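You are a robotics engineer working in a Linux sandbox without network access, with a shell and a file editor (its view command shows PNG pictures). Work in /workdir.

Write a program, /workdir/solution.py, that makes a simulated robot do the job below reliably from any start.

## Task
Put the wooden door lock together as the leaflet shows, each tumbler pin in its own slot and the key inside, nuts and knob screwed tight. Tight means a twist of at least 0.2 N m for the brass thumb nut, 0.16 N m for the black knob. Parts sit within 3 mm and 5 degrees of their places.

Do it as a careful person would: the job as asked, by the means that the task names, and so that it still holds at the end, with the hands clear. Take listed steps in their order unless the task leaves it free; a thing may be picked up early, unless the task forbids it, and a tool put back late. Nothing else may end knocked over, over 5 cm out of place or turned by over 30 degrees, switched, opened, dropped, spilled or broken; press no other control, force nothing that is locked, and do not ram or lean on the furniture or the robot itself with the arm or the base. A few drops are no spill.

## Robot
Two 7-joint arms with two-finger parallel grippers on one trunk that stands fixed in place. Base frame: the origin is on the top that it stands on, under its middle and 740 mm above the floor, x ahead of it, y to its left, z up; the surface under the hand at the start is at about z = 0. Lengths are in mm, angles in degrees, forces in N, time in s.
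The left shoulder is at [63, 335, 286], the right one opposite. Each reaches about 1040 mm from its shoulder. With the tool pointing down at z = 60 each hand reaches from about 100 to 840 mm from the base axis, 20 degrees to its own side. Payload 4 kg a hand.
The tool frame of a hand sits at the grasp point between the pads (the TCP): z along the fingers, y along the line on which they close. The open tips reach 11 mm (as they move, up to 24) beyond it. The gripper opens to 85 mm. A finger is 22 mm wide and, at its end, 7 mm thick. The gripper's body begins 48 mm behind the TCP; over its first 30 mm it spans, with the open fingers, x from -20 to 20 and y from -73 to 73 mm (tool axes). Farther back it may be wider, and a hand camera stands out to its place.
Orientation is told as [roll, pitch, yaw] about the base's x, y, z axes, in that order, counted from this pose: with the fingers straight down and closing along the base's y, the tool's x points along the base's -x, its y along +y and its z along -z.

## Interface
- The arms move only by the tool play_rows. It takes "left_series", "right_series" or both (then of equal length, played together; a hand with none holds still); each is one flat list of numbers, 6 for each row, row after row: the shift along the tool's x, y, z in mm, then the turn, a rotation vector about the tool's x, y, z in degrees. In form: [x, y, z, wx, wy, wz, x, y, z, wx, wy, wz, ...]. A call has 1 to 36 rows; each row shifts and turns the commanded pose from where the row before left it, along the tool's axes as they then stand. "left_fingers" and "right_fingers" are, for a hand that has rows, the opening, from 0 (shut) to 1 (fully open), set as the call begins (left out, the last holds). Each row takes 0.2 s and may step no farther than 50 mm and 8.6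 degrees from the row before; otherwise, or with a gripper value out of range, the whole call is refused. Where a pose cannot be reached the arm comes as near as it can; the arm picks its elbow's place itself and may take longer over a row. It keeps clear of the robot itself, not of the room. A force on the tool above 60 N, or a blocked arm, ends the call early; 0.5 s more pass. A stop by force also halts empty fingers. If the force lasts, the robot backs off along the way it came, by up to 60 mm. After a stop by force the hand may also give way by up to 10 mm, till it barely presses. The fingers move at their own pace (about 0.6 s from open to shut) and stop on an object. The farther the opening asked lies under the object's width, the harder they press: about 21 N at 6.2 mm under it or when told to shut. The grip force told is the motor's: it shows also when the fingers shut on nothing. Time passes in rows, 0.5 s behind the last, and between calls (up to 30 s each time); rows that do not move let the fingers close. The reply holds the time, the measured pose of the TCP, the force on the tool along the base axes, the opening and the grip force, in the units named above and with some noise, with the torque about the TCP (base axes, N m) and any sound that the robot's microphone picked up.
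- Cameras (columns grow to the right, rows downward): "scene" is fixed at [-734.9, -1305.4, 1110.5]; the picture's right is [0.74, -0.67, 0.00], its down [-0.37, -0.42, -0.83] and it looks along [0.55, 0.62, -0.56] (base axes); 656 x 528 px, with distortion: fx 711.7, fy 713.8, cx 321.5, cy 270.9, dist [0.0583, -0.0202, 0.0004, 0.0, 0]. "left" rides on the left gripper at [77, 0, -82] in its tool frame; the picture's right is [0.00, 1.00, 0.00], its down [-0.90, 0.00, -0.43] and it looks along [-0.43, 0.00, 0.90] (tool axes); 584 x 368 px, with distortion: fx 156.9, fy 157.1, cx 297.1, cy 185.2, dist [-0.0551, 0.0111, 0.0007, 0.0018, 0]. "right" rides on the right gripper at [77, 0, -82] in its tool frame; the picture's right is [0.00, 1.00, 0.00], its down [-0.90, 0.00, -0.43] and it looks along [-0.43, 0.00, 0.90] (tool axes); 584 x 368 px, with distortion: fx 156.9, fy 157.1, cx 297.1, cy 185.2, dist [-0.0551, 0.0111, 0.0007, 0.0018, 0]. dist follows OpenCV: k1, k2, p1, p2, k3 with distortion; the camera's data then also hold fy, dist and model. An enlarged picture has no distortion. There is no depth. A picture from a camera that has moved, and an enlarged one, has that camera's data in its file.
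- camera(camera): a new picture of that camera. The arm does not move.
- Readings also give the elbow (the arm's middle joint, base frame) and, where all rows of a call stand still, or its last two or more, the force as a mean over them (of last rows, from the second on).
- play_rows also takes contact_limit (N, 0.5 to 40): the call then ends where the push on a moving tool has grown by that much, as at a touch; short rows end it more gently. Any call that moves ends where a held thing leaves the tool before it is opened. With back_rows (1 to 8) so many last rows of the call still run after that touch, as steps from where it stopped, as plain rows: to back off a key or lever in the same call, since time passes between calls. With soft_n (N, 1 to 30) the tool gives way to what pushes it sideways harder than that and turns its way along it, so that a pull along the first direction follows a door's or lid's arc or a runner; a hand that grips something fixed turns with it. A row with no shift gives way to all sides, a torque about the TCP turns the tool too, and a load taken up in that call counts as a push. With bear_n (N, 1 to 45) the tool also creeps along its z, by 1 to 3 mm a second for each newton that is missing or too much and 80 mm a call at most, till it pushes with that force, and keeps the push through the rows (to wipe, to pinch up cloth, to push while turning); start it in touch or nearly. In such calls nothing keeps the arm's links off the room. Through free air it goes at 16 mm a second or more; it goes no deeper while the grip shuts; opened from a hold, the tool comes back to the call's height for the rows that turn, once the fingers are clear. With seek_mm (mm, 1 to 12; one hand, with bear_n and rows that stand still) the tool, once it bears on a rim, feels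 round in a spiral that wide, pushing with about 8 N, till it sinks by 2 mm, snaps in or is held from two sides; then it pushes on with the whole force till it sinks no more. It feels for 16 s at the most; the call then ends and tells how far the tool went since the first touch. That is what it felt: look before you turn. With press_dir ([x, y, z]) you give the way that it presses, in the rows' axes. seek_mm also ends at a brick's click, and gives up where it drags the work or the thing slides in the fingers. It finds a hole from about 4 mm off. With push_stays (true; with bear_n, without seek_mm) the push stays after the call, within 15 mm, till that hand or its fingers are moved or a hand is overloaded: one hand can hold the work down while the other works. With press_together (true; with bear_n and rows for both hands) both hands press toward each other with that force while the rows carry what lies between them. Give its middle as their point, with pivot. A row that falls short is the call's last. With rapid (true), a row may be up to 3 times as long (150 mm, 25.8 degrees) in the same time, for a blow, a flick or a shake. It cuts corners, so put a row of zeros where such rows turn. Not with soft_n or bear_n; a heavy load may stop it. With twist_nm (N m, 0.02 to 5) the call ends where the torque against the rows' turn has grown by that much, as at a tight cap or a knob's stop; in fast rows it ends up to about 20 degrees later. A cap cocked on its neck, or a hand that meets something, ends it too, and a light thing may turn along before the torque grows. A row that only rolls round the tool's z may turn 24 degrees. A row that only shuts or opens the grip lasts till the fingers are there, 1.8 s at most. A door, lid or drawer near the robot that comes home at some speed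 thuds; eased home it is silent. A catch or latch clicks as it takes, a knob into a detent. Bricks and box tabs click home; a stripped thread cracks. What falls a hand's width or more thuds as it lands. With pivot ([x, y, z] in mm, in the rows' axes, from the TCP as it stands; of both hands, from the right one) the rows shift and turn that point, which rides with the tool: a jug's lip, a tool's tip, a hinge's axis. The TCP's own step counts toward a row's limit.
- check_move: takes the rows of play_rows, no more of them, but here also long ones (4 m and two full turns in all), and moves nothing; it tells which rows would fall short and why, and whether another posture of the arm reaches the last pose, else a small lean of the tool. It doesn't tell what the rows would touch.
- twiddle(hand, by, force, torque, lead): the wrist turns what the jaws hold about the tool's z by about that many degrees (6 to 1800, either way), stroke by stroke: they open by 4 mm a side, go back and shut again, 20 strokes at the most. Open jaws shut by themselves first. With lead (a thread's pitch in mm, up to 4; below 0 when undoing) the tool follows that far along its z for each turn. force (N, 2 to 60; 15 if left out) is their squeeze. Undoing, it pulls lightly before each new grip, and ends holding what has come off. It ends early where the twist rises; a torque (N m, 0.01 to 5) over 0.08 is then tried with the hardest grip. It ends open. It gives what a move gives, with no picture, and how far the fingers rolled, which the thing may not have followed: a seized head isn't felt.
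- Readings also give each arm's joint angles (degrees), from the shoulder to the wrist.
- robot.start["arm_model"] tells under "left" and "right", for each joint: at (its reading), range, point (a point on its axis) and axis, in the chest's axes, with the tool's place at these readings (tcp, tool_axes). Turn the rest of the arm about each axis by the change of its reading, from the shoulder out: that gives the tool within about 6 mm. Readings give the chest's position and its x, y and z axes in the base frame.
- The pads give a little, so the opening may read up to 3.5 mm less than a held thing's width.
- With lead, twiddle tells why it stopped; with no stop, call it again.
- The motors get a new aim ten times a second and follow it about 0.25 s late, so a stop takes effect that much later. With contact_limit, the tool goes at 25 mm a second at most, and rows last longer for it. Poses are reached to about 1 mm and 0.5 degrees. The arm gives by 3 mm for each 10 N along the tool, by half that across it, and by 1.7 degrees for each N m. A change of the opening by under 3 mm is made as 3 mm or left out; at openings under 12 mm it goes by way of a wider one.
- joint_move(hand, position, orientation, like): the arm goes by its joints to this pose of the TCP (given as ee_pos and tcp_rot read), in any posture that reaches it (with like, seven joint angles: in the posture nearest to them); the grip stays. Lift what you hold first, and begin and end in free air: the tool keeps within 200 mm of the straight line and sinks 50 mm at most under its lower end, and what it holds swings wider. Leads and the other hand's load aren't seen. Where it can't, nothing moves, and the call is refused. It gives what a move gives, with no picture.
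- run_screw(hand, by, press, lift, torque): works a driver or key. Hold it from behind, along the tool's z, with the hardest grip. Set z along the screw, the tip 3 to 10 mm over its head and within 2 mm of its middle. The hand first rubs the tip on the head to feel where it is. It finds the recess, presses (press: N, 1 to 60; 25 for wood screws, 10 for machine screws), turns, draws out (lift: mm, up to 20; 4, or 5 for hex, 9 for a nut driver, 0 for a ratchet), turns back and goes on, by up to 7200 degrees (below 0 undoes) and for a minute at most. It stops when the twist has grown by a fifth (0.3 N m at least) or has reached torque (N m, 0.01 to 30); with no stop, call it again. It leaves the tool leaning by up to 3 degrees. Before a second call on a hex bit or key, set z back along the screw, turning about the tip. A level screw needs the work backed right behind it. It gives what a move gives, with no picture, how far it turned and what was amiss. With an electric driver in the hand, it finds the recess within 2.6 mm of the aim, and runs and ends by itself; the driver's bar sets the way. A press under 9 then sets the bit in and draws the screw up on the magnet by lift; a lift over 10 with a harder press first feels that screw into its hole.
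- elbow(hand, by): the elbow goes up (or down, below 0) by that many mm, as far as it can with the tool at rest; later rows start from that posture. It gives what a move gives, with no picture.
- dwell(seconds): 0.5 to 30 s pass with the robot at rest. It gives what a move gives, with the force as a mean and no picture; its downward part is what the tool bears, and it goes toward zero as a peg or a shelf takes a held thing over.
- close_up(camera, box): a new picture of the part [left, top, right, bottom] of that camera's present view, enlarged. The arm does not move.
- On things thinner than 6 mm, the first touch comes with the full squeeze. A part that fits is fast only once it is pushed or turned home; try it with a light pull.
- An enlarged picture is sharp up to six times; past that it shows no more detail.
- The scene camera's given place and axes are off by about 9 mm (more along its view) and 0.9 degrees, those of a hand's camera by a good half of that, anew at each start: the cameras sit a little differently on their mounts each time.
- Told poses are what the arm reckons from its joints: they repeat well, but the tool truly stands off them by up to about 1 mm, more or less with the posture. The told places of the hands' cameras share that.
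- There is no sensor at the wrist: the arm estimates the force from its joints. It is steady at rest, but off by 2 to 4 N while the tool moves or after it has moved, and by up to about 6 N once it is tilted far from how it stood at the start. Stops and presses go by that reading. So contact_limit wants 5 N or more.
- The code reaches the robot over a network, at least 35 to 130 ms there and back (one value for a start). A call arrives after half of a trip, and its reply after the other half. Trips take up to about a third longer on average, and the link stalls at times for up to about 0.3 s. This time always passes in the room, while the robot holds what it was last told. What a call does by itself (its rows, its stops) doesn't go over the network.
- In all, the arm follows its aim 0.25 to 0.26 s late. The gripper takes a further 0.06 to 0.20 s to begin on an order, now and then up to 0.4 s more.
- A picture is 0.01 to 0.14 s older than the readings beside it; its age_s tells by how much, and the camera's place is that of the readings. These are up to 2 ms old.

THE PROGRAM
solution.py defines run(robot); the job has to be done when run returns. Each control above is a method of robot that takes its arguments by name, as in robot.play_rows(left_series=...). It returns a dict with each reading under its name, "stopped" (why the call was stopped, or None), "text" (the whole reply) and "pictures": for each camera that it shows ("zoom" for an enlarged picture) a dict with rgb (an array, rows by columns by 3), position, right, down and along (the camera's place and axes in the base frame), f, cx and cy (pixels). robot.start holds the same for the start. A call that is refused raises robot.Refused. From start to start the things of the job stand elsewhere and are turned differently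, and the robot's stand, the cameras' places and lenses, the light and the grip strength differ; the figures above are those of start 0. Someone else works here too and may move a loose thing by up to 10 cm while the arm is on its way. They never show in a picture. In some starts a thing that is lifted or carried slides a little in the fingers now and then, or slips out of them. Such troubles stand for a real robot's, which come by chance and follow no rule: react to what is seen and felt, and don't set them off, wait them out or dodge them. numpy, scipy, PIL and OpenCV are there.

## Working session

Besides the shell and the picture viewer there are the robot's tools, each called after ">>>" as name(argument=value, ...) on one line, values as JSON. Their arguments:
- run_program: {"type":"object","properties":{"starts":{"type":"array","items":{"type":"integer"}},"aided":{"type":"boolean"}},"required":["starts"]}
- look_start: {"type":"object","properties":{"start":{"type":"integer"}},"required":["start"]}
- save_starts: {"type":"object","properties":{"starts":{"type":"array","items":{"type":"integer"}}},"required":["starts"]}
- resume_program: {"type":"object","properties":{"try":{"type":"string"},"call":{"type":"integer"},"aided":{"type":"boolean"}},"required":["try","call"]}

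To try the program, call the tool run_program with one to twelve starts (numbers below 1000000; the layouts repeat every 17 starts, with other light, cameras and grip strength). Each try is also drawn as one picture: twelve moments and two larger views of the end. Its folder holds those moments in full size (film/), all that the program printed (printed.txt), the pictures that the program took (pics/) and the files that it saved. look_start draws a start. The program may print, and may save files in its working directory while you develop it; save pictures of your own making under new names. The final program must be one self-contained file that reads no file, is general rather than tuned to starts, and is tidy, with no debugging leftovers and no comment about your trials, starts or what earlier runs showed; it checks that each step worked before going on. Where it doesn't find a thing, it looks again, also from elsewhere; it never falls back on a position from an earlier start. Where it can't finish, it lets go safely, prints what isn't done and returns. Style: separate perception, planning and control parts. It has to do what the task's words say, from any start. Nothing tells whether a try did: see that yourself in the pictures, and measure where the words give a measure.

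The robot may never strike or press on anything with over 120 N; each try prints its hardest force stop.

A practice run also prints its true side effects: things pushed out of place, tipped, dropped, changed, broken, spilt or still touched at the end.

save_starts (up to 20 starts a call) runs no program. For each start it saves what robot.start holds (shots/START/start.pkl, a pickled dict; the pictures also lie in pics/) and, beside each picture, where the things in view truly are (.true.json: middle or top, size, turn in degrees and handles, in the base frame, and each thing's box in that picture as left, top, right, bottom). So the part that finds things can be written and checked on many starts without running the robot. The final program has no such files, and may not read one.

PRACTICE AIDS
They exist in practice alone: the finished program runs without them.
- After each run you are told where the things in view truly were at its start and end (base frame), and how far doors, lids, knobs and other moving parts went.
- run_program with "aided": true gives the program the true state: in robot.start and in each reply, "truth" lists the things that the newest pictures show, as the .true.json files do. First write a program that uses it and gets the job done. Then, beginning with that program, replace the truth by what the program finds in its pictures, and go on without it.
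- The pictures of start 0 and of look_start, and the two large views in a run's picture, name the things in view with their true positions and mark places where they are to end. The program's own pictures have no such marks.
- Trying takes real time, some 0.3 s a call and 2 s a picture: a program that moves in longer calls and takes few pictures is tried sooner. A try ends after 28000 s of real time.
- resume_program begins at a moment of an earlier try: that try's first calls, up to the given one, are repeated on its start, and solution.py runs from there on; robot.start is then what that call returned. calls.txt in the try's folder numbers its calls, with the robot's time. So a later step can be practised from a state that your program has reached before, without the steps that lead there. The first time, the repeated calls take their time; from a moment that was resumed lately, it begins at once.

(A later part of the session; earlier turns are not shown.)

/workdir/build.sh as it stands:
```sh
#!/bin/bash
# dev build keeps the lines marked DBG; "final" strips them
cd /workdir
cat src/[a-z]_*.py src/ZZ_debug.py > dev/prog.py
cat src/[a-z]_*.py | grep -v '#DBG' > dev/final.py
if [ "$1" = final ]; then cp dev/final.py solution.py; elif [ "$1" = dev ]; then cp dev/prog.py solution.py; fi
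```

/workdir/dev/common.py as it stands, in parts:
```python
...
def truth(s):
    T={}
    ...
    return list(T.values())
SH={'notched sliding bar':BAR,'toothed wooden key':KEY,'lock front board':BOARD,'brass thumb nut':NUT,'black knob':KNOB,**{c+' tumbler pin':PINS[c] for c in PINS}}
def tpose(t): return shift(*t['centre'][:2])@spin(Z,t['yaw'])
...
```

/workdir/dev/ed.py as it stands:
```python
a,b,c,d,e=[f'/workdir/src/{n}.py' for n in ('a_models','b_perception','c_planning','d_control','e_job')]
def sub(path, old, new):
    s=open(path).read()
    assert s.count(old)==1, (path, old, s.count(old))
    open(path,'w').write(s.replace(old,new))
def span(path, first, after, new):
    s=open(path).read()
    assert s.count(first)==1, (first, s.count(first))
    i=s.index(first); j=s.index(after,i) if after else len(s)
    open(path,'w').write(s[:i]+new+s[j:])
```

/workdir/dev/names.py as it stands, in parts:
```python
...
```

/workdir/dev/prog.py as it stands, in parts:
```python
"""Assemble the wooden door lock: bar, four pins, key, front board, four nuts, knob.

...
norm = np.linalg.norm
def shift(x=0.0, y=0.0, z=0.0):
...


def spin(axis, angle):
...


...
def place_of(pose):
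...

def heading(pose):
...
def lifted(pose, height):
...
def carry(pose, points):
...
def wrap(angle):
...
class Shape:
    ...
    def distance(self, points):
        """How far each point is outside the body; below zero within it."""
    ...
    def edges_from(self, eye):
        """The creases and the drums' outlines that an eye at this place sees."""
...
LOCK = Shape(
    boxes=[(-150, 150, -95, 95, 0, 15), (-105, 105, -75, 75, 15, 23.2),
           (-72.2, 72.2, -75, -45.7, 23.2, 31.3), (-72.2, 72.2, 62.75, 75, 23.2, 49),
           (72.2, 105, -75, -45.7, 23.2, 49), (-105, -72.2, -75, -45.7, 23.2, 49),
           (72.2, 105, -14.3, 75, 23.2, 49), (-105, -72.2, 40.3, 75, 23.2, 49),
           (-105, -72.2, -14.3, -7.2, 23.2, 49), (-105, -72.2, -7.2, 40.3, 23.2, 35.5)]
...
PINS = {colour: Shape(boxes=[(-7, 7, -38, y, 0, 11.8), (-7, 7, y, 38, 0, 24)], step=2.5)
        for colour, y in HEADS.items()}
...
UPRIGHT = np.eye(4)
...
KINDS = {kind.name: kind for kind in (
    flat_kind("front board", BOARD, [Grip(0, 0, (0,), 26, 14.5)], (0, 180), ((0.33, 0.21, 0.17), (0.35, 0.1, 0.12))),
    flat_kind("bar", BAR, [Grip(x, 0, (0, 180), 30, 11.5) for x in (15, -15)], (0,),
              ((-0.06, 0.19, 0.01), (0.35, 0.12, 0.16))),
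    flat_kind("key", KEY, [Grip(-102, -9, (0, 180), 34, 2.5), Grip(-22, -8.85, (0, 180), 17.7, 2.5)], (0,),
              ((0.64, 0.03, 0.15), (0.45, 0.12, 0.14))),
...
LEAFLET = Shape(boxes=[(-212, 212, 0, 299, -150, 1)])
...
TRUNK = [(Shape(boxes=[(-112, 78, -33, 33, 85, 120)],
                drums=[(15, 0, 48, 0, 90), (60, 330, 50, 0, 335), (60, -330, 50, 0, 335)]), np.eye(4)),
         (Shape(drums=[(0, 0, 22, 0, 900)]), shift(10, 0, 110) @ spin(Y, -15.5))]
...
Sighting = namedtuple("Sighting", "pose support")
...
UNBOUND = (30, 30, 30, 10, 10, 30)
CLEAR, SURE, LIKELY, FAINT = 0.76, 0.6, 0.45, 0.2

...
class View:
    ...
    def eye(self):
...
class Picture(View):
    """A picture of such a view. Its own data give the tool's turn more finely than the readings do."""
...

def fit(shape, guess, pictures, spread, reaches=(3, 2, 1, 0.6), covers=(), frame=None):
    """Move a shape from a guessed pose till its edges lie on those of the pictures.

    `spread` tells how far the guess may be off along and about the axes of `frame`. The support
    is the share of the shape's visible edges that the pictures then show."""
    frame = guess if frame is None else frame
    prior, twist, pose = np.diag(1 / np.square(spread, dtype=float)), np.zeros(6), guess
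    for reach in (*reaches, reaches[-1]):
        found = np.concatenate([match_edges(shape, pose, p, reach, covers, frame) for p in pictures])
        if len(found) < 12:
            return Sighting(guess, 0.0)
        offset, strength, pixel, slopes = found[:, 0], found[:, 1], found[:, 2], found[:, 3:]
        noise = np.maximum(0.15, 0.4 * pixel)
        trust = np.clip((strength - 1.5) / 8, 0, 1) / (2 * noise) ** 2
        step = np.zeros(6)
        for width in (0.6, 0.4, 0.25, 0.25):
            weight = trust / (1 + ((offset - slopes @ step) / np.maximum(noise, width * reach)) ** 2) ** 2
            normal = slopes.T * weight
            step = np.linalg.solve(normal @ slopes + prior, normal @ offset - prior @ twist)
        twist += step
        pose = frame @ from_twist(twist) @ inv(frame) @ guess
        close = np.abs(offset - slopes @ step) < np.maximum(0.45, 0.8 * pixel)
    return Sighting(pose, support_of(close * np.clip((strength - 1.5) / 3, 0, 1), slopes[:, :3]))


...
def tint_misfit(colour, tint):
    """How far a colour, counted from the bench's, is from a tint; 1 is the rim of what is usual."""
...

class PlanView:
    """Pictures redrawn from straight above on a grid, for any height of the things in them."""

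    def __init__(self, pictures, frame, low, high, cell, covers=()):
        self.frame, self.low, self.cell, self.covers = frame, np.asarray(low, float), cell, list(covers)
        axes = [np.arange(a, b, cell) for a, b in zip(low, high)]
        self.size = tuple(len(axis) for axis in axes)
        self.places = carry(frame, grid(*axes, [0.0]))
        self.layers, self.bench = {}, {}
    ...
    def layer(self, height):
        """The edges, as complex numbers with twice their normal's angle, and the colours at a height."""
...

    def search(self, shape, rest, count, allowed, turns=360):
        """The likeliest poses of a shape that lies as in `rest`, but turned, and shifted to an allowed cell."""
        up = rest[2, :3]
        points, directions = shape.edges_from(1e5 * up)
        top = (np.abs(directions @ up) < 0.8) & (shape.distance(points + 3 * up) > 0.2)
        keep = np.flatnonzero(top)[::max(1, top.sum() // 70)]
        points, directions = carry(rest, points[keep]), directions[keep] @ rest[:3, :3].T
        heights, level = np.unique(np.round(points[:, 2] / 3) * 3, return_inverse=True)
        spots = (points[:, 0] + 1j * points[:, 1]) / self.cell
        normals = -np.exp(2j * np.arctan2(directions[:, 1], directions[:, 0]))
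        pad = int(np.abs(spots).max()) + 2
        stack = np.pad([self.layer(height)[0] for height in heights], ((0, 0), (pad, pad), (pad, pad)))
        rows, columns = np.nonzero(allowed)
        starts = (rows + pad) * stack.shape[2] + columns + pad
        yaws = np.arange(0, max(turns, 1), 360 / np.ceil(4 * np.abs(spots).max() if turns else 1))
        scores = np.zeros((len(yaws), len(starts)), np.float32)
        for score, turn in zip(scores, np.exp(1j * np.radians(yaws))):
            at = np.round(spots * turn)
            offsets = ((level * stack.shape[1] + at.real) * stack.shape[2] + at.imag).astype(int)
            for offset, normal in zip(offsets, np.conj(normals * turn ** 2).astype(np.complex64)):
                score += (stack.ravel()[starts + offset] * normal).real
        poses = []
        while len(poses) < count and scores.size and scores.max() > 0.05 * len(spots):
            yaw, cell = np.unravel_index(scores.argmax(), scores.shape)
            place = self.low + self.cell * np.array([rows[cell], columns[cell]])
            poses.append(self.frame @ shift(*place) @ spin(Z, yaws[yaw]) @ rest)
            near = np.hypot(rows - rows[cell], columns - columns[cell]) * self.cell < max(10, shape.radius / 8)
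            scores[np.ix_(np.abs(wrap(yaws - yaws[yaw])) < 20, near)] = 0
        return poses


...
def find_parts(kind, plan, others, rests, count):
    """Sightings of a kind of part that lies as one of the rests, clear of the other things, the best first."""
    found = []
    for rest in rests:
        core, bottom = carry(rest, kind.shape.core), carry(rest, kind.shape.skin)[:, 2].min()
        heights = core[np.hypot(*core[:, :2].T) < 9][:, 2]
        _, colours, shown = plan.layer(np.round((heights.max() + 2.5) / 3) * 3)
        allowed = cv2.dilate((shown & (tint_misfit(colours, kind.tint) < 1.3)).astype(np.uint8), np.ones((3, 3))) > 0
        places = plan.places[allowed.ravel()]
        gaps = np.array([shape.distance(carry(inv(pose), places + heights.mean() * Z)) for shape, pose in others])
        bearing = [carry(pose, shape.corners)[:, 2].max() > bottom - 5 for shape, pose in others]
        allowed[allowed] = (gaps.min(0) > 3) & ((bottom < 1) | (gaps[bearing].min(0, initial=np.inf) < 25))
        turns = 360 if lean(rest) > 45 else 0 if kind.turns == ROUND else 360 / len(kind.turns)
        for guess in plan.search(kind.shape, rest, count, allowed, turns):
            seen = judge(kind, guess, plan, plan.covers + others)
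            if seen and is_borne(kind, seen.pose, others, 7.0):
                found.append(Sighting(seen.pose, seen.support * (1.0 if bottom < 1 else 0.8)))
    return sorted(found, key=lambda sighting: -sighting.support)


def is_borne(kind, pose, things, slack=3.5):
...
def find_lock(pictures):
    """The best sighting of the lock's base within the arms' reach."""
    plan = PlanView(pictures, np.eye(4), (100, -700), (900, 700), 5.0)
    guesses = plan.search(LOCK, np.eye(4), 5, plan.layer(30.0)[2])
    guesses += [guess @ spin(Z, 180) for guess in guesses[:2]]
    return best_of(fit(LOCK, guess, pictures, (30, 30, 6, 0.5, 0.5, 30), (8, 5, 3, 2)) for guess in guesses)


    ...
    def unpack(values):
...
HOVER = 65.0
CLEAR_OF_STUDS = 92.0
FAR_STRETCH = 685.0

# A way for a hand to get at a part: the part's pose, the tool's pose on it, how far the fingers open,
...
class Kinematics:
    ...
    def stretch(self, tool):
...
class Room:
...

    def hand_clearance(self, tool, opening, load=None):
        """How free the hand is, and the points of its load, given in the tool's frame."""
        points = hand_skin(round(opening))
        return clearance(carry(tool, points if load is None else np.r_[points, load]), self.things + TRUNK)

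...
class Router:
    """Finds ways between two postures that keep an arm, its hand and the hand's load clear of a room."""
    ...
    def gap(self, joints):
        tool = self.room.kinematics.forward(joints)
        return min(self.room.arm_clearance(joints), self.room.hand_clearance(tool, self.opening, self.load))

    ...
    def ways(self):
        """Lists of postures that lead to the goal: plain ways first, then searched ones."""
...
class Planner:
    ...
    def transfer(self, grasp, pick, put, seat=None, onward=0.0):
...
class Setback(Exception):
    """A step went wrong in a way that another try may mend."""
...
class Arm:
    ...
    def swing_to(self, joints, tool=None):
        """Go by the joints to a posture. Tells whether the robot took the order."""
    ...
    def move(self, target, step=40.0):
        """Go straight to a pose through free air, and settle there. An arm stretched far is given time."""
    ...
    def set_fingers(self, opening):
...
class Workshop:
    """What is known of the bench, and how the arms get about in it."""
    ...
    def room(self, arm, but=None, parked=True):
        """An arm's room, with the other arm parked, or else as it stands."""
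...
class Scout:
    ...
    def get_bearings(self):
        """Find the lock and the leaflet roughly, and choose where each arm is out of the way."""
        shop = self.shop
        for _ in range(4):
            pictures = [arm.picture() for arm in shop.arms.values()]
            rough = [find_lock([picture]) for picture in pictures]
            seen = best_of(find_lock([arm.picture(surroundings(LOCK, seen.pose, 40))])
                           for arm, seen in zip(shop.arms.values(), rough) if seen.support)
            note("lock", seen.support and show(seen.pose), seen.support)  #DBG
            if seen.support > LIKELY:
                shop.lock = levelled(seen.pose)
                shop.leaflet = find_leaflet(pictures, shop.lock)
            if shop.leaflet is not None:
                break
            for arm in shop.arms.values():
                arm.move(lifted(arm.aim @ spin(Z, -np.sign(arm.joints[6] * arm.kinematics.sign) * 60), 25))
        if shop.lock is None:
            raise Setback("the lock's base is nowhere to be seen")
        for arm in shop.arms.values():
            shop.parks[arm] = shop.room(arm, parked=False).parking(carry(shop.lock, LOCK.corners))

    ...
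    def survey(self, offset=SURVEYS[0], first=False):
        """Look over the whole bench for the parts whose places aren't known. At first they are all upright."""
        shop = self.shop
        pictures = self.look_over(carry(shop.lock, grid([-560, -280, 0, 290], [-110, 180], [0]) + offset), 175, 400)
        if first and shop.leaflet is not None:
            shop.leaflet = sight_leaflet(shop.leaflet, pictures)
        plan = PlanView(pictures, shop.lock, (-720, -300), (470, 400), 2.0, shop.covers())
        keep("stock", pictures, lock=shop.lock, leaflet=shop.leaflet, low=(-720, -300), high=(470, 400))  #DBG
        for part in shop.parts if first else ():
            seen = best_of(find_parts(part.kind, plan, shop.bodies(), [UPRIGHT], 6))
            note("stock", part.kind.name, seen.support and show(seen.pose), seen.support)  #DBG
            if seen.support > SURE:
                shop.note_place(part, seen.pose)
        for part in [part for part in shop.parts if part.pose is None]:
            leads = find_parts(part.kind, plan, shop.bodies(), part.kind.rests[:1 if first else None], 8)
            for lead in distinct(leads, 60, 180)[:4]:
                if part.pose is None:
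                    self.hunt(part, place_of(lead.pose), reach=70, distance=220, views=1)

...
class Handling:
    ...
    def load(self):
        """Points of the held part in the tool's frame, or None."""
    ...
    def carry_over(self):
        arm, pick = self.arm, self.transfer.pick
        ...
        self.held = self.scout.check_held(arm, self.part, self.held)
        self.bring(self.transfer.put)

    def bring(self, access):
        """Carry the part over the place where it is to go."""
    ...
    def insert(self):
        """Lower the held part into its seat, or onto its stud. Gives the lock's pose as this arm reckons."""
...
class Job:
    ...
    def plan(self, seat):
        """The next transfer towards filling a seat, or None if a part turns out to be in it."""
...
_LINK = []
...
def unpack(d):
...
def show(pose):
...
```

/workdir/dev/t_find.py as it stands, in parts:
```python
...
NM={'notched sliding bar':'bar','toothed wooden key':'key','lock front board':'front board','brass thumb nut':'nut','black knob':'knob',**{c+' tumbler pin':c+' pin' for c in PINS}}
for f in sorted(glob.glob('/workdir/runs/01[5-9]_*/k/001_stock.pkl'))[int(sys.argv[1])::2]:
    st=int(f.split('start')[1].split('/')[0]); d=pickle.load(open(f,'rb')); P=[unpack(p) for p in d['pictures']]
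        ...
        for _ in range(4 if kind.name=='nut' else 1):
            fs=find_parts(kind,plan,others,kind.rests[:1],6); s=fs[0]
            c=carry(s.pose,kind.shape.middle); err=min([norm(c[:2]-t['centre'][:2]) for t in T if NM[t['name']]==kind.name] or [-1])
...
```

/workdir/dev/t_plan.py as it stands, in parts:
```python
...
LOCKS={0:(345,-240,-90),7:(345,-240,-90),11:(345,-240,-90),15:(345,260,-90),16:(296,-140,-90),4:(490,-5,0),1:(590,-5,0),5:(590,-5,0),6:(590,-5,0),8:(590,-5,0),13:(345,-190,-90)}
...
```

```bash
cd /workdir; ls runs/*/k/*stock.pkl | tr '\n' ' '; grep -h "stock black\|stock knob" runs/0{15,17,21}*/log.txt | cut -c1-120
```

```text
runs/014_start0/k/001_stock.pkl runs/014_start1/k/001_stock.pkl runs/014_start9/k/001_stock.pkl runs/015_start0/k/001_stock.pkl runs/015_start0/k/006_stock.pkl runs/015_start1/k/001_stock.pkl runs/015_start1/k/064_stock.pkl runs/015_start12/k/001_stock.pkl runs/015_start12/k/033_stock.pkl runs/015_start3/k/001_stock.pkl runs/015_start3/k/026_stock.pkl runs/015_start7/k/001_stock.pkl runs/015_start7/k/128_stock.pkl runs/015_start9/k/001_stock.pkl runs/015_start9/k/046_stock.pkl runs/015_start9/k/110_stock.pkl runs/017_start34/k/001_stock.pkl runs/017_start35/k/001_stock.pkl runs/017_start36/k/001_stock.pkl runs/017_start36/k/060_stock.pkl runs/017_start38/k/001_stock.pkl runs/017_start44/k/001_stock.pkl runs/017_start44/k/029_stock.pkl runs/017_start46/k/001_stock.pkl runs/021_start35/k/001_stock.pkl runs/021_start36/k/001_stock.pkl runs/021_start38/k/001_stock.pkl runs/021_start40/k/001_stock.pkl runs/021_start44/k/001_stock.pkl runs/021_start44/k/036_stock.pkl runs/021_start44/k/068_stock.pkl runs/021_start44/k/099_stock.pkl runs/021_start50/k/001_stock.pkl    84.2 #35 stock black pin [365.67 192.65 -0.14 | -0.06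 0.04 104.90] 0.94
   84.2 #35 stock knob [206.61 241.40 -0.06 | -0.00 -0.02 -90.03] 0.66
   74.8 #35 stock black pin [443.85 146.69 0.00 | -0.01 -0.01 13.70] 0.74
   74.8 #35 stock knob [72.25 122.60 -0.05 | -0.03 0.02 0.01] 0.86
   87.6 #35 stock black pin [346.59 107.93 -0.01 | -0.00 0.01 85.06] 0.43
   87.6 #35 stock knob [608.97 223.02 -0.08 | -0.01 0.00 -89.82] 0.52
  231.2 #120 stock black pin [217.59 241.57 0.00 | 0.00 0.00 -36.92] 0.39
   88.3 #35 stock black pin [409.86 367.60 -0.17 | -0.04 0.03 102.45] 0.89
   88.3 #35 stock knob [234.74 347.01 -0.06 | 0.00 -0.02 -90.05] 0.75
   79.8 #36 stock black pin [357.00 245.35 -0.09 | -0.07 0.07 85.26] 0.87
   79.8 #36 stock knob [573.83 199.62 -0.07 | -0.02 -0.02 -89.99] 0.7
  959.6 #573 stock knob [616.80 127.10 -0.00 | -0.07 0.01 -90.03] 0.56
   89.7 #35 stock black pin [241.11 347.22 -0.03 | -0.03 -0.06 -71.24] 0.87
   89.7 #35 stock knob [323.10 408.76 -0.08 | 0.01 -0.01 -90.08] 0.79
   78.5 #37 stock black pin [366.44 193.87 -0.15 | -0.07 0.02 105.03] 0.9
   78.5 #37 stock knob [207.55 239.89 -0.00 | 0.02 -0.04 -90.12] 0.92
   81.0 #40 stock black pin [444.68 144.59 -0.18 | -0.01 -0.07 14.09] 0.84
   81.0 #40 stock knob [72.63 122.09 -0.22 | -0.02 0.03 0.03] 0.91
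   86.9 #37 stock black pin [488.43 154.46 -0.17 | 0.04 0.00 77.77] 0.92
   86.9 #37 stock knob [420.49 209.37 -0.17 | 0.04 -0.01 -90.07] 0.9
   81.4 #39 stock black pin [307.75 168.72 -0.02 | 0.09 -0.07 100.85] 0.6
   81.4 #39 stock knob [132.76 -112.88 -0.02 | -0.01 0.01 0.09] 0.79
   98.2 #39 stock black pin [148.45 -437.52 0.03 | -0.00 0.01 166.52] 0.23
   98.2 #39 stock knob [482.14 48.87 -0.22 | 0.06 -0.02 -90.18] 0.84
   85.2 #38 stock black pin [207.05 249.81 -0.07 | -0.01 0.04 -28.44] 0.89
   85.2 #38 stock knob [610.01 221.31 -0.11 | 0.00 0.01 -90.08] 0.91
   79.6 #40 stock black pin [444.14 144.52 -0.17 | -0.01 -0.06 13.90] 0.83
   79.6 #40 stock knob [72.36 122.14 -0.22 | -0.02 0.03 0.07] 0.91
   85.9 #37 stock black pin [488.34 154.33 -0.16 | 0.02 -0.02 77.84] 0.91
   85.9 #37 stock knob [420.38 209.16 -0.17 | 0.03 0.01 -90.01] 0.91
   80.9 #39 stock black pin [308.23 168.28 -0.02 | 0.06 -0.09 100.68] 0.6
   80.9 #39 stock knob [133.65 -112.33 -0.03 | -0.00 -0.00 -0.02] 0.75
   79.1 #38 stock black pin [281.52 116.07 -0.07 | 0.03 0.08 -78.76] 0.86
   79.1 #38 stock knob [157.86 190.79 -0.07 | 0.04 0.00 -0.09] 0.84
   92.2 #40 stock black pin [169.82 -344.16 0.03 | 0.01 0.01 166.93] 0.27
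   92.2 #40 stock knob [481.52 51.21 -0.20 | -0.10 -0.01 -90.21] 0.84
   84.4 #37 stock black pin [189.32 355.06 -0.10 | -0.12 -0.02 -142.59] 0.91
   84.4 #37 stock knob [471.56 130.84 -0.09 | -0.00 0.00 -89.84] 1.0
```

```bash
cd /workdir/dev; python3 -c "
from common import *
for s in (10,12,2,4):
    for t in truth(s):
        if 'black' in t['name']: print(s,t['name'],t['centre'],t['yaw'])
"; grep -n "black pin" ../runs/021_start44/log.txt | grep -E "HUNT|PLAN" | cut -c1-140
```

```text
10 black tumbler pin [192.0, 333.0, 12.0] -108.0
10 black knob [482.0, 51.0, 16.0] 31.0
12 black tumbler pin [208.0, 250.0, 12.0] -28.0
12 black knob [610.0, 221.0, 16.0] -106.0
2 black tumbler pin [488.0, 154.0, 12.0] 78.0
2 black knob [420.0, 209.0, 16.0] 146.0
4 black tumbler pin [308.0, 169.0, 12.0] 101.0
4 black knob [134.0, -112.0, 16.0] -133.0
26:  121.3 #45 HUNT black pin 0.0 0.0
38:  136.2 #56 HUNT black pin [141.11 -475.08 21.14 | 22.66 175.17 22.84] 0.26
122:  302.7 #156 HUNT black pin [143.56 -468.27 21.15 | 164.44 -15.90 -2.07] 0.25
132:  313.0 #165 HUNT black pin [291.03 -296.54 13.93 | 22.77 15.72 89.29] 0.41
172:  411.8 #213 HUNT black pin [296.06 -324.28 18.19 | -30.00 53.00 70.17] 0.48
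177:  502.4 #235 HUNT black pin [554.63 -173.37 21.11 | 164.93 8.81 1.14] 0.22
187:  512.8 #244 HUNT black pin [239.77 3.13 20.33 | 1.78 102.87 1.17] 0.37
189:  527.1 #249 HUNT black pin 0.0 0.0
193:  543.5 #255 HUNT black pin [244.41 -45.93 21.10 | 0.48 -178.45 -23.27] 0.19
231:  645.8 #302 HUNT black pin [240.84 -3.26 25.01 | 25.32 89.19 21.43] 0.38
236:  728.9 #324 HUNT black pin [192.36 330.42 -1.49 | 0.31 0.20 -108.35] 0.88
237:  728.9 #324 PLAN black pin left relay tilt 25.0 25.0 13.84 34 24 None
249:  771.9 #343 PLAN black pin left  tilt 0.0 0.01 7.91 34 18 None
```

```bash
cd /workdir/dev; python3 t_black.py 021_start44 192 331 -108.3 "black pin"
```

```text
001_stock.pkl 5 scale 0.72 sup 0.84 [586 270]
001_stock.pkl 6 scale 0.62 sup 0.58 [231 272]
001_stock.pkl 7 scale 0.83 sup 0.90 [  6 302]
036_stock.pkl 0 scale 0.97 sup 0.70 [460 182]
036_stock.pkl 3 scale 0.85 sup 0.72 [576  63]
036_stock.pkl 5 scale 0.73 sup 0.63 [242 172]
068_stock.pkl 2 scale 0.81 sup 0.78 [576 102]
068_stock.pkl 7 scale 0.89 sup 0.75 [367 250]
099_stock.pkl 2 scale 0.94 sup 0.59 [182 205]
```

View /workdir/pics/a.png

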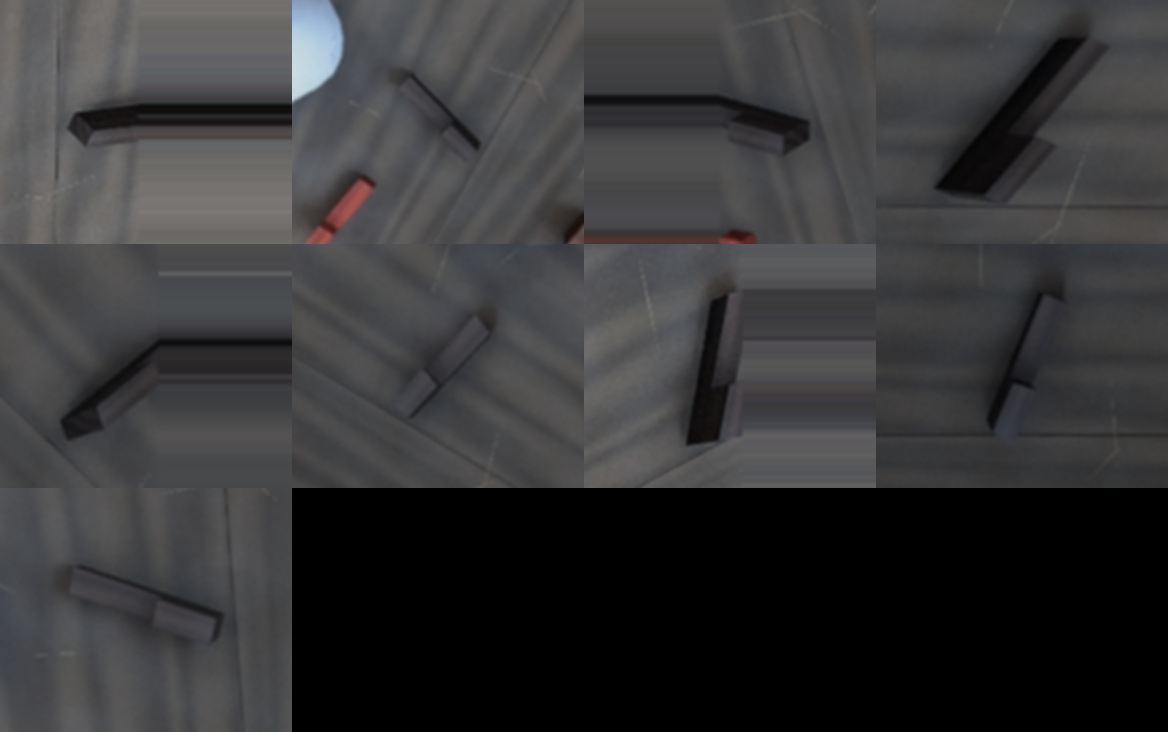

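```bash
cd /workdir/dev; cat > t_rank.py <<'EOF'
from common import *
import prog
NM={'notched sliding bar':'bar','toothed wooden key':'key','lock front board':'front board','brass thumb nut':'nut','black knob':'knob',**{c+' tumbler pin':c+' pin' for c in PINS}}
def search(self, shape, rest, count, allowed, turns, mode):
    up = rest[2, :3]
    points, directions = shape.edges_from(1e5 * up)
    top = (np.abs(directions @ up) < 0.8) & (shape.distance(points + 3 * up) > 0.2)
    keep = np.flatnonzero(top)[::max(1, top.sum() // 70)]
    points, directions = carry(rest, points[keep]), directions[keep] @ rest[:3, :3].T
    heights, level = np.unique(np.round(points[:, 2] / 3) * 3, return_inverse=True)
    spots = (points[:, 0] + 1j * points[:, 1]) / self.cell
    normals = 1j*(directions[:,0]+1j*directions[:,1]); normals/=np.abs(normals)
    normals *= np.where(((spots-spots.mean())*np.conj(normals)).real<0,-1,1)
    side=np.round(np.angle(normals)/(np.pi/2)).astype(int)%4; n=np.bincount(side,minlength=4)
    normals=normals**2
    pad = int(np.abs(spots).max()) + 2
    stack = np.pad([self.layer(height)[0] for height in heights], ((0, 0), (pad, pad), (pad, pad)))
    rows, columns = np.nonzero(allowed)
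    starts = (rows + pad) * stack.shape[2] + columns + pad
    yaws = np.arange(0, max(turns, 1), 360 / np.ceil(4 * np.abs(spots).max() if turns else 1))
    S = np.zeros((len(yaws),4, len(starts)), np.float32)
    for score, turn in zip(S, np.exp(1j * np.radians(yaws))):
        at = np.round(spots * turn)
        offsets = ((level * stack.shape[1] + at.real) * stack.shape[2] + at.imag).astype(int)
        for g,offset, normal in zip(side,offsets, np.conj(normals * turn ** 2).astype(np.complex64)):
            score[g] += (stack.ravel()[starts + offset] * normal).real
    M=S/np.maximum(n,1)[:,None].astype(np.float32); out=[]
    for m in mode:
        scores={'sum':lambda:S.sum(1)/n.sum(),'sqrt':lambda:np.sqrt(np.maximum(M,0)).mean(1),'ssqrt':lambda:(np.sign(M)*np.sqrt(np.abs(M))).mean(1),
                'log':lambda:np.exp(np.log(np.maximum(M,0)+0.01).mean(1)),'log3':lambda:np.exp(np.log(np.maximum(M,0)+0.03).mean(1)),
                'wlog':lambda:np.exp((np.log(np.maximum(M,0)+0.02)*(np.sqrt(n)/np.sqrt(n).sum())[:,None].astype(np.float32)).sum(1))}[m]()
        poses = []
        while len(poses) < count and scores.size and scores.max() > 0:
            yaw, cell = np.unravel_index(scores.argmax(), scores.shape)
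            place = self.low + self.cell * np.array([rows[cell], columns[cell]])
            poses.append((self.frame @ shift(*place) @ spin(Z, yaws[yaw]) @ rest,scores.max()))
            near = np.hypot(rows - rows[cell], columns - columns[cell]) * self.cell < max(10, shape.radius / 8)
            scores[np.ix_(np.abs(wrap(yaws - yaws[yaw])) < 20, near)] = 0
        out.append(poses)
    return out
MODES=['sum','sqrt','ssqrt','log','log3','wlog']
F=sorted(glob.glob('/workdir/runs/0[12][5-91]_*/k/001_stock.pkl'))+glob.glob('/workdir/runs/021_start44/k/0[3-9]*stock.pkl')+glob.glob('/workdir/runs/017_start44/k/029_stock.pkl')+glob.glob('/workdir/runs/015_start12/k/033_stock.pkl')
for f in F[int(sys.argv[1])::2]:
    st=int(f.split('start')[1].split('/')[0]); d=pickle.load(open(f,'rb')); P=[unpack(p) for p in d['pictures']]
    lock=d['lock']; plan=PlanView(P,lock,d['low'],d['high'],2.0,[(LOCK,lock),(LEAFLET,d['leaflet'])]+TRUNK); line=f"{f[14:-10]:22s}"
    for name,h in (('black pin',12.0),('knob',33.0)):
        kind=KINDS[name]; t=next(t for t in truth(st) if NM.get(t['name'])==name); pose=tpose(t)
        e,col,shown=plan.layer(h)
        allowed=cv2.dilate((shown&(tint_misfit(col,kind.tint)<1.3)).astype(np.uint8),np.ones((3,3)))>0
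        R=search(plan,kind.shape,UPRIGHT,60,allowed,360*(name!='knob'),MODES)
        line+=' | '
        for G in R:
            r=next((i for i,(g,s) in enumerate(G) if norm(place_of(g)-place_of(pose))<8 and (name=='knob' or abs(wrap(heading(g)-heading(pose)))<12)),99)
            line+=f"{r:3d}"
    print(line,flush=True)
EOF
(python3 t_rank.py 0 > /tmp/r0 2>&1 & python3 t_rank.py 1 > /tmp/r1 2>&1; wait); sort /tmp/r0 /tmp/r1
```

```text
015_start0/k/001       |   0  0  0  0  0  0 |   0  0  0  0  0  0
015_start1/k/001       |   0  0  0  0  0  0 |   0  0  0  0  0  0
015_start12/k/001      |  11  0  0  0  0  0 |   0  0  0  0  0  0
015_start12/k/033      |  42 37 10 15 27 22 |  99 99 99 99 99 99
015_start3/k/001       |   0  0  0  0  0  0 |   0  0  0  0  0  0
015_start7/k/001       |   0  1  0  0  0  0 |   0  0  0  0  0  0
015_start9/k/001       |   1  9  5  2  3  0 |   0  0  0  0  0  0
017_start34/k/001      |   0  2  2  2  2  0 |   0  0  0  0  0  0
017_start35/k/001      |   0  0  0  0  0  0 |   0  0  0  0  0  0
017_start36/k/001      |   0  0  0  0  0  0 |   0  0  0  0  0  0
017_start38/k/001      |   0  0  0  0  0  0 |   0  0  0  0  0  0
017_start44/k/001      |  31  7  2  3  3  2 |   0  0  0  0  0  0
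017_start44/k/029      |  16  6  2  1  1  1 |   0  0  0  0  0  0
017_start46/k/001      |   5  2  1  1  1  0 |   0  0  0  0  0  0
021_start35/k/001      |   0  0  0  0  0  0 |   0  0  0  0  0  0
021_start36/k/001      |   0  0  0  0  0  0 |   0  0  0  0  0  0
021_start38/k/001      |   0  0  0  0  0  0 |   0  0  0  0  0  0
021_start40/k/001      |   0  0  0  0  0  0 |   0  0  0  0  0  0
021_start44/k/001      |  33 17  6  6 10  7 |   0  0  0  0  0  0
021_start44/k/036      |  26  0  0  0  0  0 |   0  0  0  0  0  0
021_start44/k/068      |  10  1  1  0  0  2 |   0  0  0  0  0  0
021_start44/k/099      |   2  2  1  0  1  0 |   0  0  0  0  0  0
021_start50/k/001      |   0  6  6  6  6  3 |   0  0  0  0  0  0
```

```bash
cd /workdir; cat > dev/t_lock.py <<'EOF'
from t_plan import *
for s in range(17):
    r=R(); r.start=pickle.load(open(f'/workdir/shots/{s}/start.pkl','rb')); shop=Workshop(r); x,y,a=LOCKS.get(s,(345,-140,-90)); line=f'{s:2d}'
    for arm in shop.arms.values():
        p=Picture(r.start['pictures'][arm.side],arm.camera,place_of(arm.tool),85); seen=find_lock([p])
        line+=f" | {seen.support:.2f} d{norm(place_of(seen.pose)[:2]-(x,y)):4.0f} a{wrap(heading(seen.pose)-a):5.0f}" if seen.support else ' | none'
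    print(line,flush=True)
EOF
cd dev; python3 t_lock.py > /tmp/l0; cd ..; cat > /tmp/e3.py <<'EOF'
import sys; sys.path.insert(0,'/workdir/dev')
from ed import *
span(b,'''    def search(self, shape, rest, count, allowed, turns=360):''','''        poses = []
        while len(poses) < count''','''    def search(self, shape, rest, count, allowed, turns=360):
        """The likeliest poses of a shape that lies as in `rest`, but turned, and shifted to an allowed cell.

        Its four sides are scored apart, so that one strong edge counts for less than a faint outline."""
        heights, spots, normals = top_edges(shape, rest)
        heights, level = np.unique(np.round(heights / 3) * 3, return_inverse=True)
        sides = np.round(np.angle(normals) / (np.pi / 2)).astype(int) % 4
        sizes = np.maximum(np.bincount(sides, minlength=4), 1)
        reach = np.abs(spots).max() / self.cell
        pad = int(reach) + 2
        stack = np.pad([self.layer(height)[0] for height in heights], ((0, 0), (pad, pad), (pad, pad)))
        rows, columns = np.nonzero(allowed)
        starts = (rows + pad) * stack.shape[2] + columns + pad
        yaws = np.arange(0, max(turns, 1), 360 / np.ceil(4 * reach if turns else 1))
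        scores = np.zeros((len(yaws), len(starts)), np.float32)
        for score, turn in zip(scores, np.exp(1j * np.radians(yaws))):
            at, sums = np.round(spots * turn / self.cell), np.zeros((4, len(starts)), np.float32)
            offsets = ((level * stack.shape[1] + at.real) * stack.shape[2] + at.imag).astype(int)
            for side, offset, normal in zip(sides, offsets, np.conj((normals * turn) ** 2).astype(np.complex64)):
                sums[side] += (stack.ravel()[starts + offset] * normal).real
            score[:] = np.exp(np.average(np.log(np.maximum(sums.T / sizes, 0) + 0.02), 1, np.sqrt(sizes)))
''')
sub(b,'scores.max() > 0.05 * len(spots)','scores.max() > 0.035')
sub(b,'''class PlanView:''','''def top_edges(shape, rest):
    """The upper edges of a shape at rest: their heights, and their places and outward normals as complex numbers."""
    up = rest[2, :3]
    points, directions = shape.edges_from(1e5 * up)
    top = (np.abs(directions @ up) < 0.8) & (shape.distance(points + 3 * up) > 0.2)
    keep = np.flatnonzero(top)[::max(1, top.sum() // 70)]
    points, directions = carry(rest, points[keep]), directions[keep] @ rest[:3, :3].T
    spots, normals = points @ (1, 1j, 0), np.exp(1j * np.angle(directions @ (1j, -1, 0)))
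    return points[:, 2], spots, np.where(((spots - spots.mean()) / normals).real < 0, -normals, normals)


class PlanView:''')
sub(e,'''part.kind.rests[:1 if first else None], 8)''','''part.kind.rests[:1 if first else None], 20)''')
sub(e,'''[UPRIGHT], 6))''','''[UPRIGHT], 10))''')
EOF
python3 /tmp/e3.py; ./build.sh; cd dev; python3 t_lock.py > /tmp/l1; paste /tmp/l0 /tmp/l1
```

```text
 0 | 0.81 d   4 a    0 | 0.86 d   4 a    0	 0 | 0.81 d   4 a    0 | 0.86 d   4 a    0
 1 | 0.87 d   2 a    0 | 0.65 d   6 a    0	 1 | 0.87 d   2 a    0 | 0.66 d   6 a    0
 2 | 0.83 d   4 a   -0 | 0.85 d   3 a   -0	 2 | 0.83 d   4 a   -0 | 0.85 d   3 a   -0
 3 | 0.79 d   5 a   -0 | 0.86 d  10 a   -0	 3 | 0.79 d   5 a   -0 | 0.86 d  10 a   -0
 4 | 0.86 d  12 a   -0 | 0.83 d   3 a   -0	 4 | 0.86 d  12 a   -0 | 0.82 d   3 a   -0
 5 | 0.55 d   4 a  180 | 0.75 d   9 a   -0	 5 | 0.59 d  19 a   -1 | 0.75 d   9 a   -0
 6 | 0.75 d   4 a    0 | 0.72 d   6 a   -0	 6 | 0.75 d   4 a    0 | 0.72 d   6 a   -0
 7 | 0.84 d   5 a    0 | 0.76 d   1 a   -0	 7 | 0.84 d   5 a    0 | 0.77 d   1 a   -0
 8 | 0.69 d   9 a    0 | 0.76 d   4 a   -0	 8 | 0.69 d   9 a    0 | 0.76 d   4 a   -0
 9 | 0.31 d  47 a  176 | 0.87 d   5 a    0	 9 | 0.49 d  25 a   -0 | 0.87 d   5 a    0
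10 | 0.89 d   8 a   -1 | 0.80 d  10 a   -0	10 | 0.88 d   8 a   -1 | 0.80 d  10 a   -0
11 | 0.84 d   3 a   -0 | 0.80 d   6 a    0	11 | 0.84 d   3 a   -0 | 0.80 d   6 a    0
12 | 0.81 d   3 a   -0 | 0.79 d   6 a   -0	12 | 0.81 d   3 a   -0 | 0.38 d  57 a  179
13 | 0.82 d   2 a   -0 | 0.90 d   2 a    0	13 | 0.82 d   2 a   -0 | 0.90 d   2 a    0
14 | 0.77 d   7 a    1 | 0.59 d   6 a   -2	14 | 0.77 d   7 a    1 | 0.59 d   6 a   -2
15 | 0.80 d   4 a    0 | 0.79 d   6 a    0	15 | 0.80 d   4 a    0 | 0.79 d   6 a    0
16 | 0.89 d   2 a   -0 | 0.88 d   6 a    0	16 | 0.89 d   2 a   -0 | 0.88 d   6 a    0
```

```bash
cd /workdir; python3 - <<'EOF'
import sys; sys.path.insert(0,'/workdir/dev')
from ed import *
sub(b,'''plan.search(LOCK, np.eye(4), 5, plan''','''plan.search(LOCK, np.eye(4), 10, plan''')
sub(b,'''for guess in guesses[:2]]''','''for guess in guesses[:4]]''')
sub('/workdir/dev/t_find.py',"runs/01[5-9]_*","runs/0[12][5-91]_*")
sub('/workdir/dev/t_find.py',"kind.rests[:1],6)","kind.rests[:1],10)")
EOF
./build.sh; cd dev; python3 t_lock.py | awk '$3<0.7 || $9<0.7'; (python3 t_find.py 0 > /tmp/r0 2>&1 & python3 t_find.py 1 > /tmp/r1 2>&1; wait); sort -n /tmp/r0 /tmp/r1 | sed 's/0\././g; s/ | /|/g'
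```

```text
 1 | 0.87 d   2 a    0 | 0.66 d   6 a    0
 5 | 0.59 d  19 a   -1 | 0.75 d   9 a   -0
 8 | 0.69 d   9 a    0 | 0.76 d   4 a   -0
 9 | 0.49 d  25 a   -0 | 0.87 d   5 a    0
12 | 0.81 d   3 a   -0 | 0.38 d  57 a  179
14 | 0.77 d   7 a    1 | 0.59 d   6 a   -2
0 front  .87/.39 e1|bar .91/.62 e2|key .86/.49 e1|yellow .95/.56 e1|red pi .97/.28 e1|cream  .88/.59 e1|black  .90/.40 e0|nut .99/.96 e1|nut .96/.95 e0|nut .95/.94 e0|nut .94/.50 e1|knob .85/.39 e0 45
1 front  .75/.41 e0|bar .85/.52 e0|key .82/.44 e2|yellow .77/.43 e1|red pi .80/.13 e1|cream  .90/.38 e1|black  .68/.24 e2|nut .84/.76 e1|nut .76/.71 e0|nut .71/.65 e2|nut .65/.48 e0|knob .81/.30 e1 44
3 front  .82/.31 e1|bar .96/.51 e1|key .80/.48 e2|yellow .83/.23 e1|red pi .93/.42 e1|cream  .97/.40 e2|black  .87/.39 e1|nut .97/.94 e1|nut .94/.94 e1|nut .94/.93 e2|nut .93/.47 e2|knob .87/.37 e1 43
7 front  .74/.26 e0|bar .87/.65 e1|key .68/.44 e1|yellow .78/.28 e1|red pi .86/.52 e0|cream  .98/.45 e0|black  .82/.30 e1|nut .91/.89 e1|nut .89/.78 e0|nut .78/.77 e2|nut .77/.42 e0|knob .82/.31 e1 51
9 front  .75/.41 e0|bar .90/.57 e1|key .65/.43 e1|yellow .74/.32 e1|red pi .80/.35 e1|cream  .91/.52 e1|black  .79/.43 e2|nut .86/.85 e1|nut .85/.84 e1|nut .84/.76 e1|nut .76/.55 e2|knob .90/.36 e0 42
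12 front  .75/.38 e0|bar .90/.53 e1|key .79/.55 e2|yellow .76/.35 e1|red pi .85/.42 e1|cream  .75/.41 e1|black  .90/.50 e1|nut .78/.75 e1|nut .75/.66 e1|nut .66/.60 e1|nut .60/.58 e706|knob .37/.35 e291 42
34 front  .80/.42 e0|bar .81/.51 e1|key .74/.45 e0|yellow .80/.55 e0|red pi .93/.43 e0|cream  .95/.55 e1|black  .91/.34 e1|nut .97/.96 e0|nut .96/.96 e0|nut .96/.95 e1|nut .95/.54 e1|knob .92/.38 e1 49
35 front  .87/.32 e1|bar .86/.57 e1|key .89/.48 e0|yellow .90/.47 e1|red pi .92/.47 e1|cream  .94/.62 e1|black  .84/.33 e1|nut .96/.95 e1|nut .95/.95 e1|nut .95/.78 e1|nut .78/.55 e0|knob .91/.35 e1 48
35 front  .87/.35 e1|bar .87/.58 e1|key .89/.52 e0|yellow .93/.46 e0|red pi .91/.47 e0|cream  .92/.65 e1|black  .83/.33 e0|nut .95/.94 e1|nut .94/.93 e0|nut .93/.77 e1|nut .77/.59 e0|knob .91/.33 e0 46
36 front  .90/.37 e1|bar .94/.54 e0|key .78/.43 e1|yellow .83/.46 e1|red pi .74/.45 e0|cream  .75/.30 e0|black  .91/.32 e0|nut .99/.97 e1|nut .97/.95 e1|nut .95/.93 e1|nut .93/.44 e1|knob .91/.40 e0 45
36 front  .92/.37 e1|bar .83/.55 e0|key .78/.43 e1|yellow .74/.20 e1|red pi .82/.45 e0|cream  .71/.31 e1|black  .92/.39 e1|nut .98/.96 e0|nut .96/.96 e1|nut .96/.95 e1|nut .95/.35 e1|knob .90/.43 e1 43
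38 front  .74/.32 e2|bar .90/.55 e0|key .72/.43 e1|yellow .87/.36 e0|red pi .78/.43 e0|cream  .94/.42 e1|black  .60/.37 e1|nut .93/.82 e2|nut .82/.81 e2|nut .81/.77 e3|nut .77/.50 e3|knob .75/.31 e0 45
38 front  .75/.32 e1|bar .89/.56 e0|key .72/.42 e1|yellow .88/.31 e1|red pi .75/.33 e1|cream  .89/.38 e2|black  .60/.30 e0|nut .92/.81 e2|nut .81/.78 e2|nut .78/.68 e3|nut .68/.37 e3|knob .79/.27 e2 48
40 front  .81/.44 e0|bar .86/.54 e1|key .75/.53 e0|yellow .83/.28 e0|red pi .84/.54 e1|cream  .96/.36 e1|black  .86/.35 e1|nut .89/.89 e1|nut .89/.80 e0|nut .80/.76 e1|nut .76/.48 e0|knob .84/.37 e1 46
44 front  .88/.37 e3|bar .94/.56 e2|key .56/.48 e2|yellow .78/.26 e0|red pi .97/.42 e1|cream  .83/.52 e0|black  .79/.37 e1|nut .96/.94 e2|nut .94/.90 e1|nut .90/.76 e2|nut .76/.45 e3|knob .84/.32 e2 37
44 front  .89/.34 e2|bar .93/.58 e3|key .78/.47 e3|yellow .84/.22 e1|red pi .96/.24 e1|cream  .85/.32 e1|black  .75/.41 e1|nut .94/.93 e2|nut .93/.90 e2|nut .90/.78 e3|nut .78/.47 e3|knob .84/.36 e1 39
46 front  .69/.23 e1|bar .90/.55 e1|key .73/.51 e0|yellow .79/.30 e0|red pi .92/.48 e0|cream  .93/.40 e0|black  .89/.37 e1|nut .96/.96 e0|nut .96/.93 e1|nut .93/.93 e0|nut .93/.55 e1|knob .91/.30 e0 41
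50 front  .78/.31 e1|bar .92/.51 e1|key .63/.42 e2|yellow .84/.36 e1|red pi .85/.42 e2|cream  .92/.63 e1|black  .90/.42 e1|nut .98/.90 e2|nut .90/.87 e1|nut .87/.87 e3|nut .87/.50 e2|knob 1.00/.36 e2 42
```

```bash
cd /workdir; python3 - <<'EOF'
import sys; sys.path.insert(0,'/workdir/dev')
from ed import *
sub(b,'''                found.append(Sighting(seen.pose, seen.support * (1.0 if bottom < 1 else 0.8)))
''','''                found.append(Sighting(seen.pose, seen.support * (1.0 if bottom < 1 else 0.8)))
                if seen.support > BEYOND_DOUBT:
                    break
''')
sub(b,'CLEAR, SURE, LIKELY, FAINT = 0.76, 0.6, 0.45, 0.2','BEYOND_DOUBT, CLEAR, SURE, LIKELY, FAINT = 0.85, 0.76, 0.6, 0.45, 0.2')
sub(c,'''    def hand_clearance(self, tool, opening, load=None):''','''    def hand_clearance(self, tool, opening, load=None, floor=0.0):''')
sub(c,'''np.r_[points, load]), self.things + TRUNK)''','''np.r_[points, load]), self.things + TRUNK, floor=floor)''')
sub(c,'''self.room.hand_clearance(tool, self.opening, self.load))''','''self.room.hand_clearance(tool, self.opening, self.load, TALLEST_PART))''')
sub(c,'''CLEAR_OF_STUDS = 92.0
''','''CLEAR_OF_STUDS = 92.0
TALLEST_PART = 35.0
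''')
EOF
./build.sh; for d in runs/01[57]_* runs/021_*; do grep -E -A12 "SETBACK.*(left the tool|lost|made out)" $d/log.txt | grep -E "SETBACK|HUNT" | sed "s|^|$(basename $d)|; s/the .* arm was stopped: //" | cut -c1-210; done
```

```text
015_start0  127.7 #47 SETBACK stopped (left hand): the held thing left the tool; the commanded pose is now the measured one [311.70 -245.80 128.60 | -128.22 125.97 -2.77] 0.0
015_start3  211.4 #100 SETBACK stopped (left hand): the held thing left the tool; the commanded pose is now the measured one [463.10 -38.40 142.20 | -104.73 146.29 0.09] 0.0
015_start9  255.5 #150 SETBACK stopped (left hand): the held thing left the tool; the commanded pose is now the measured one [315.50 168.20 108.70 | -179.54 -11.61 0.32] 0.0
015_start9  787.5 #459 SETBACK stopped in row 5 (right hand): the held thing left the tool; the commanded pose is now the measured one [496.30 -274.70 91.70 | -173.65 46.37 -0.27] 0.0
017_start44  168.4 #65 SETBACK stopped (left hand): the held thing left the tool; the commanded pose is now the measured one [419.70 294.60 211.10 | -179.74 8.16 -0.79] 0.0
017_start44  173.9 #72 HUNT bar [432.26 294.69 -0.32 | 0.14 0.08 -7.10] 0.88
017_start46  163.4 #71 SETBACK stopped in row 5 (left hand): the held thing left the tool; the commanded pose is now the measured one [433.00 199.10 104.70 | 179.01 -16.76 0.13] 0.0
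017_start46  169.5 #78 HUNT red pin [392.46 158.98 5.65 | -96.67 -46.43 -96.63] 1.0
017_start46  447.2 #287 SETBACK stopped (right hand): the held thing left the tool; the commanded pose is now the measured one [423.80 -60.00 114.10 | 167.42 65.44 0.32] 0.0
017_start46  452.8 #294 HUNT nut [504.63 -133.87 0.13 | -0.04 -0.03 0.02] 0.97
021_start38  227.6 #105 SETBACK stopped (left hand): the held thing left the tool; the commanded pose is now the measured one [463.10 -174.50 98.40 | 178.83 1.28 -17.85] 0.0
021_start38  233.2 #118 HUNT cream pin [444.54 -174.29 0.16 | -0.31 0.35 91.88] 0.99
021_start40  362.3 #233 SETBACK the front board can't be made out in the hand [884.70 -36.30 105.80 | 128.46 -61.07 66.91] 26.4
021_start44 1102.4 #584 SETBACK stopped (right hand): the held thing left the tool; the commanded pose is now the measured one [419.10 -421.70 95.40 | -179.19 15.99 -0.01] 0.0
021_start44 1108.1 #594 HUNT nut [428.84 -464.37 -0.50 | 0.00 0.02 0.00] 0.78
```

```bash
cd /workdir; cat >> src/ZZ_debug.py <<'EOF'

FAULTS = 0.0
_RNG = np.random.default_rng()
_DROPS = Counter()
def inject(h):
    """Practice only: let the part fall somewhere along its way."""
    name = h.part.kind.name
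    if h.seat is None or _DROPS[name] >= (2 if name == "nut" else 1) or _RNG.random() > FAULTS:
        return
    _DROPS[name] += 1
    arm, put = h.arm, h.transfer.put
    router = Router(h.shop.room(arm, parked=False), arm.joints, put.posture, arm.opening, h.load())
    way = [arm.joints] + next(router.ways())
    at = _RNG.uniform(0.35, 1.0) * (len(way) - 1); i = min(int(at), len(way) - 2)
    for stop in way[1:i + 1] + [way[i] + (at - i) * (way[i + 1] - way[i])]:
        arm.swing_to(stop)
    tilted = lifted(arm.aim, _RNG.uniform(5, 40)) @ spin(_RNG.normal(size=3) * (1, 1, 0), 9.0 if h.part.kind.shape.radius < 60 else 3.0)
    if router.room.hand_clearance(tilted, 60, h.load()) > 8 and arm.kinematics.stretch(tilted) < 700:
        arm.move(tilted)
    arm.set_fingers(min(85, h.transfer.width + 8)); arm.set_fingers(0)
    raise Setback("INJECTED drop")

def true_of(kind, place):
    word = {"front board": "front board", "bar": "sliding bar", "key": "key", "nut": "nut", "knob": "knob"}.get(kind.name, kind.name.replace(" pin", " tumbler"))
    T = [t for t in _LINK[0].readings.get("truth") or [] if word in t["name"]]
    T = sorted(T, key=lambda t: norm(np.array(t["centre"][:2]) - place[:2]))[:1]
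    return [{k: v for k, v in t.items() if k not in ("name", "box", "size", "handles", "boxes")} for t in T]
EOF
python3 - <<'EOF'
import sys; sys.path.insert(0,'/workdir/dev')
from ed import *
sub(e,'''        self.bring(self.transfer.put)

''','''        inject(self)  #DBG
        self.bring(self.transfer.put)

''')
sub(e,'''seen.support and show(seen.pose), seen.support)  #DBG
        if seen.support > (LIKELY''','''seen.support and show(seen.pose), seen.support, true_of(part.kind, place))  #DBG
        if seen.support > (LIKELY''')
EOF
cat > build.sh <<'EOF'
#!/bin/bash
# dev build keeps the lines marked DBG; "final" strips them; "fault P" is a dev build that drops parts on purpose
cd /workdir
cat src/[a-z]_*.py src/ZZ_debug.py > dev/prog.py
cat src/[a-z]_*.py | grep -v '#DBG' > dev/final.py
if [ "$1" = final ]; then cp dev/final.py solution.py; elif [ "$1" = dev ]; then cp dev/prog.py solution.py
elif [ "$1" = fault ]; then sed "s/^FAULTS = 0.0/FAULTS = $2/" dev/prog.py > solution.py; fi
EOF
./build.sh fault 0.6; python3 dev/names.py; python3 -c "
import json; print(json.load(open('/workdir/shots/0/pics/000_left.true.json'))['things'][:2])"
```

```text
undefined set() unused {'time', 'load_state', 'run', '__getattr__', '_'}
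[{'name': 'notched sliding bar', 'centre': [447.0, 275.0, 18.0], 'size': [300.0, 30.0, 35.0], 'yaw': 3.0, 'tilt': 0, 'foot_top_z': [0.0, 35.0], 'box': [366, 70, 404, 186]}, {'name': 'red tumbler pin', 'centre': [469.0, 53.0, 12.0], 'size': [14.0, 76.0, 24.0], 'yaw': -162.0, 'tilt': 0, 'foot_top_z': [0.0, 24.0], 'box': [289, 136, 316, 151]}]
```

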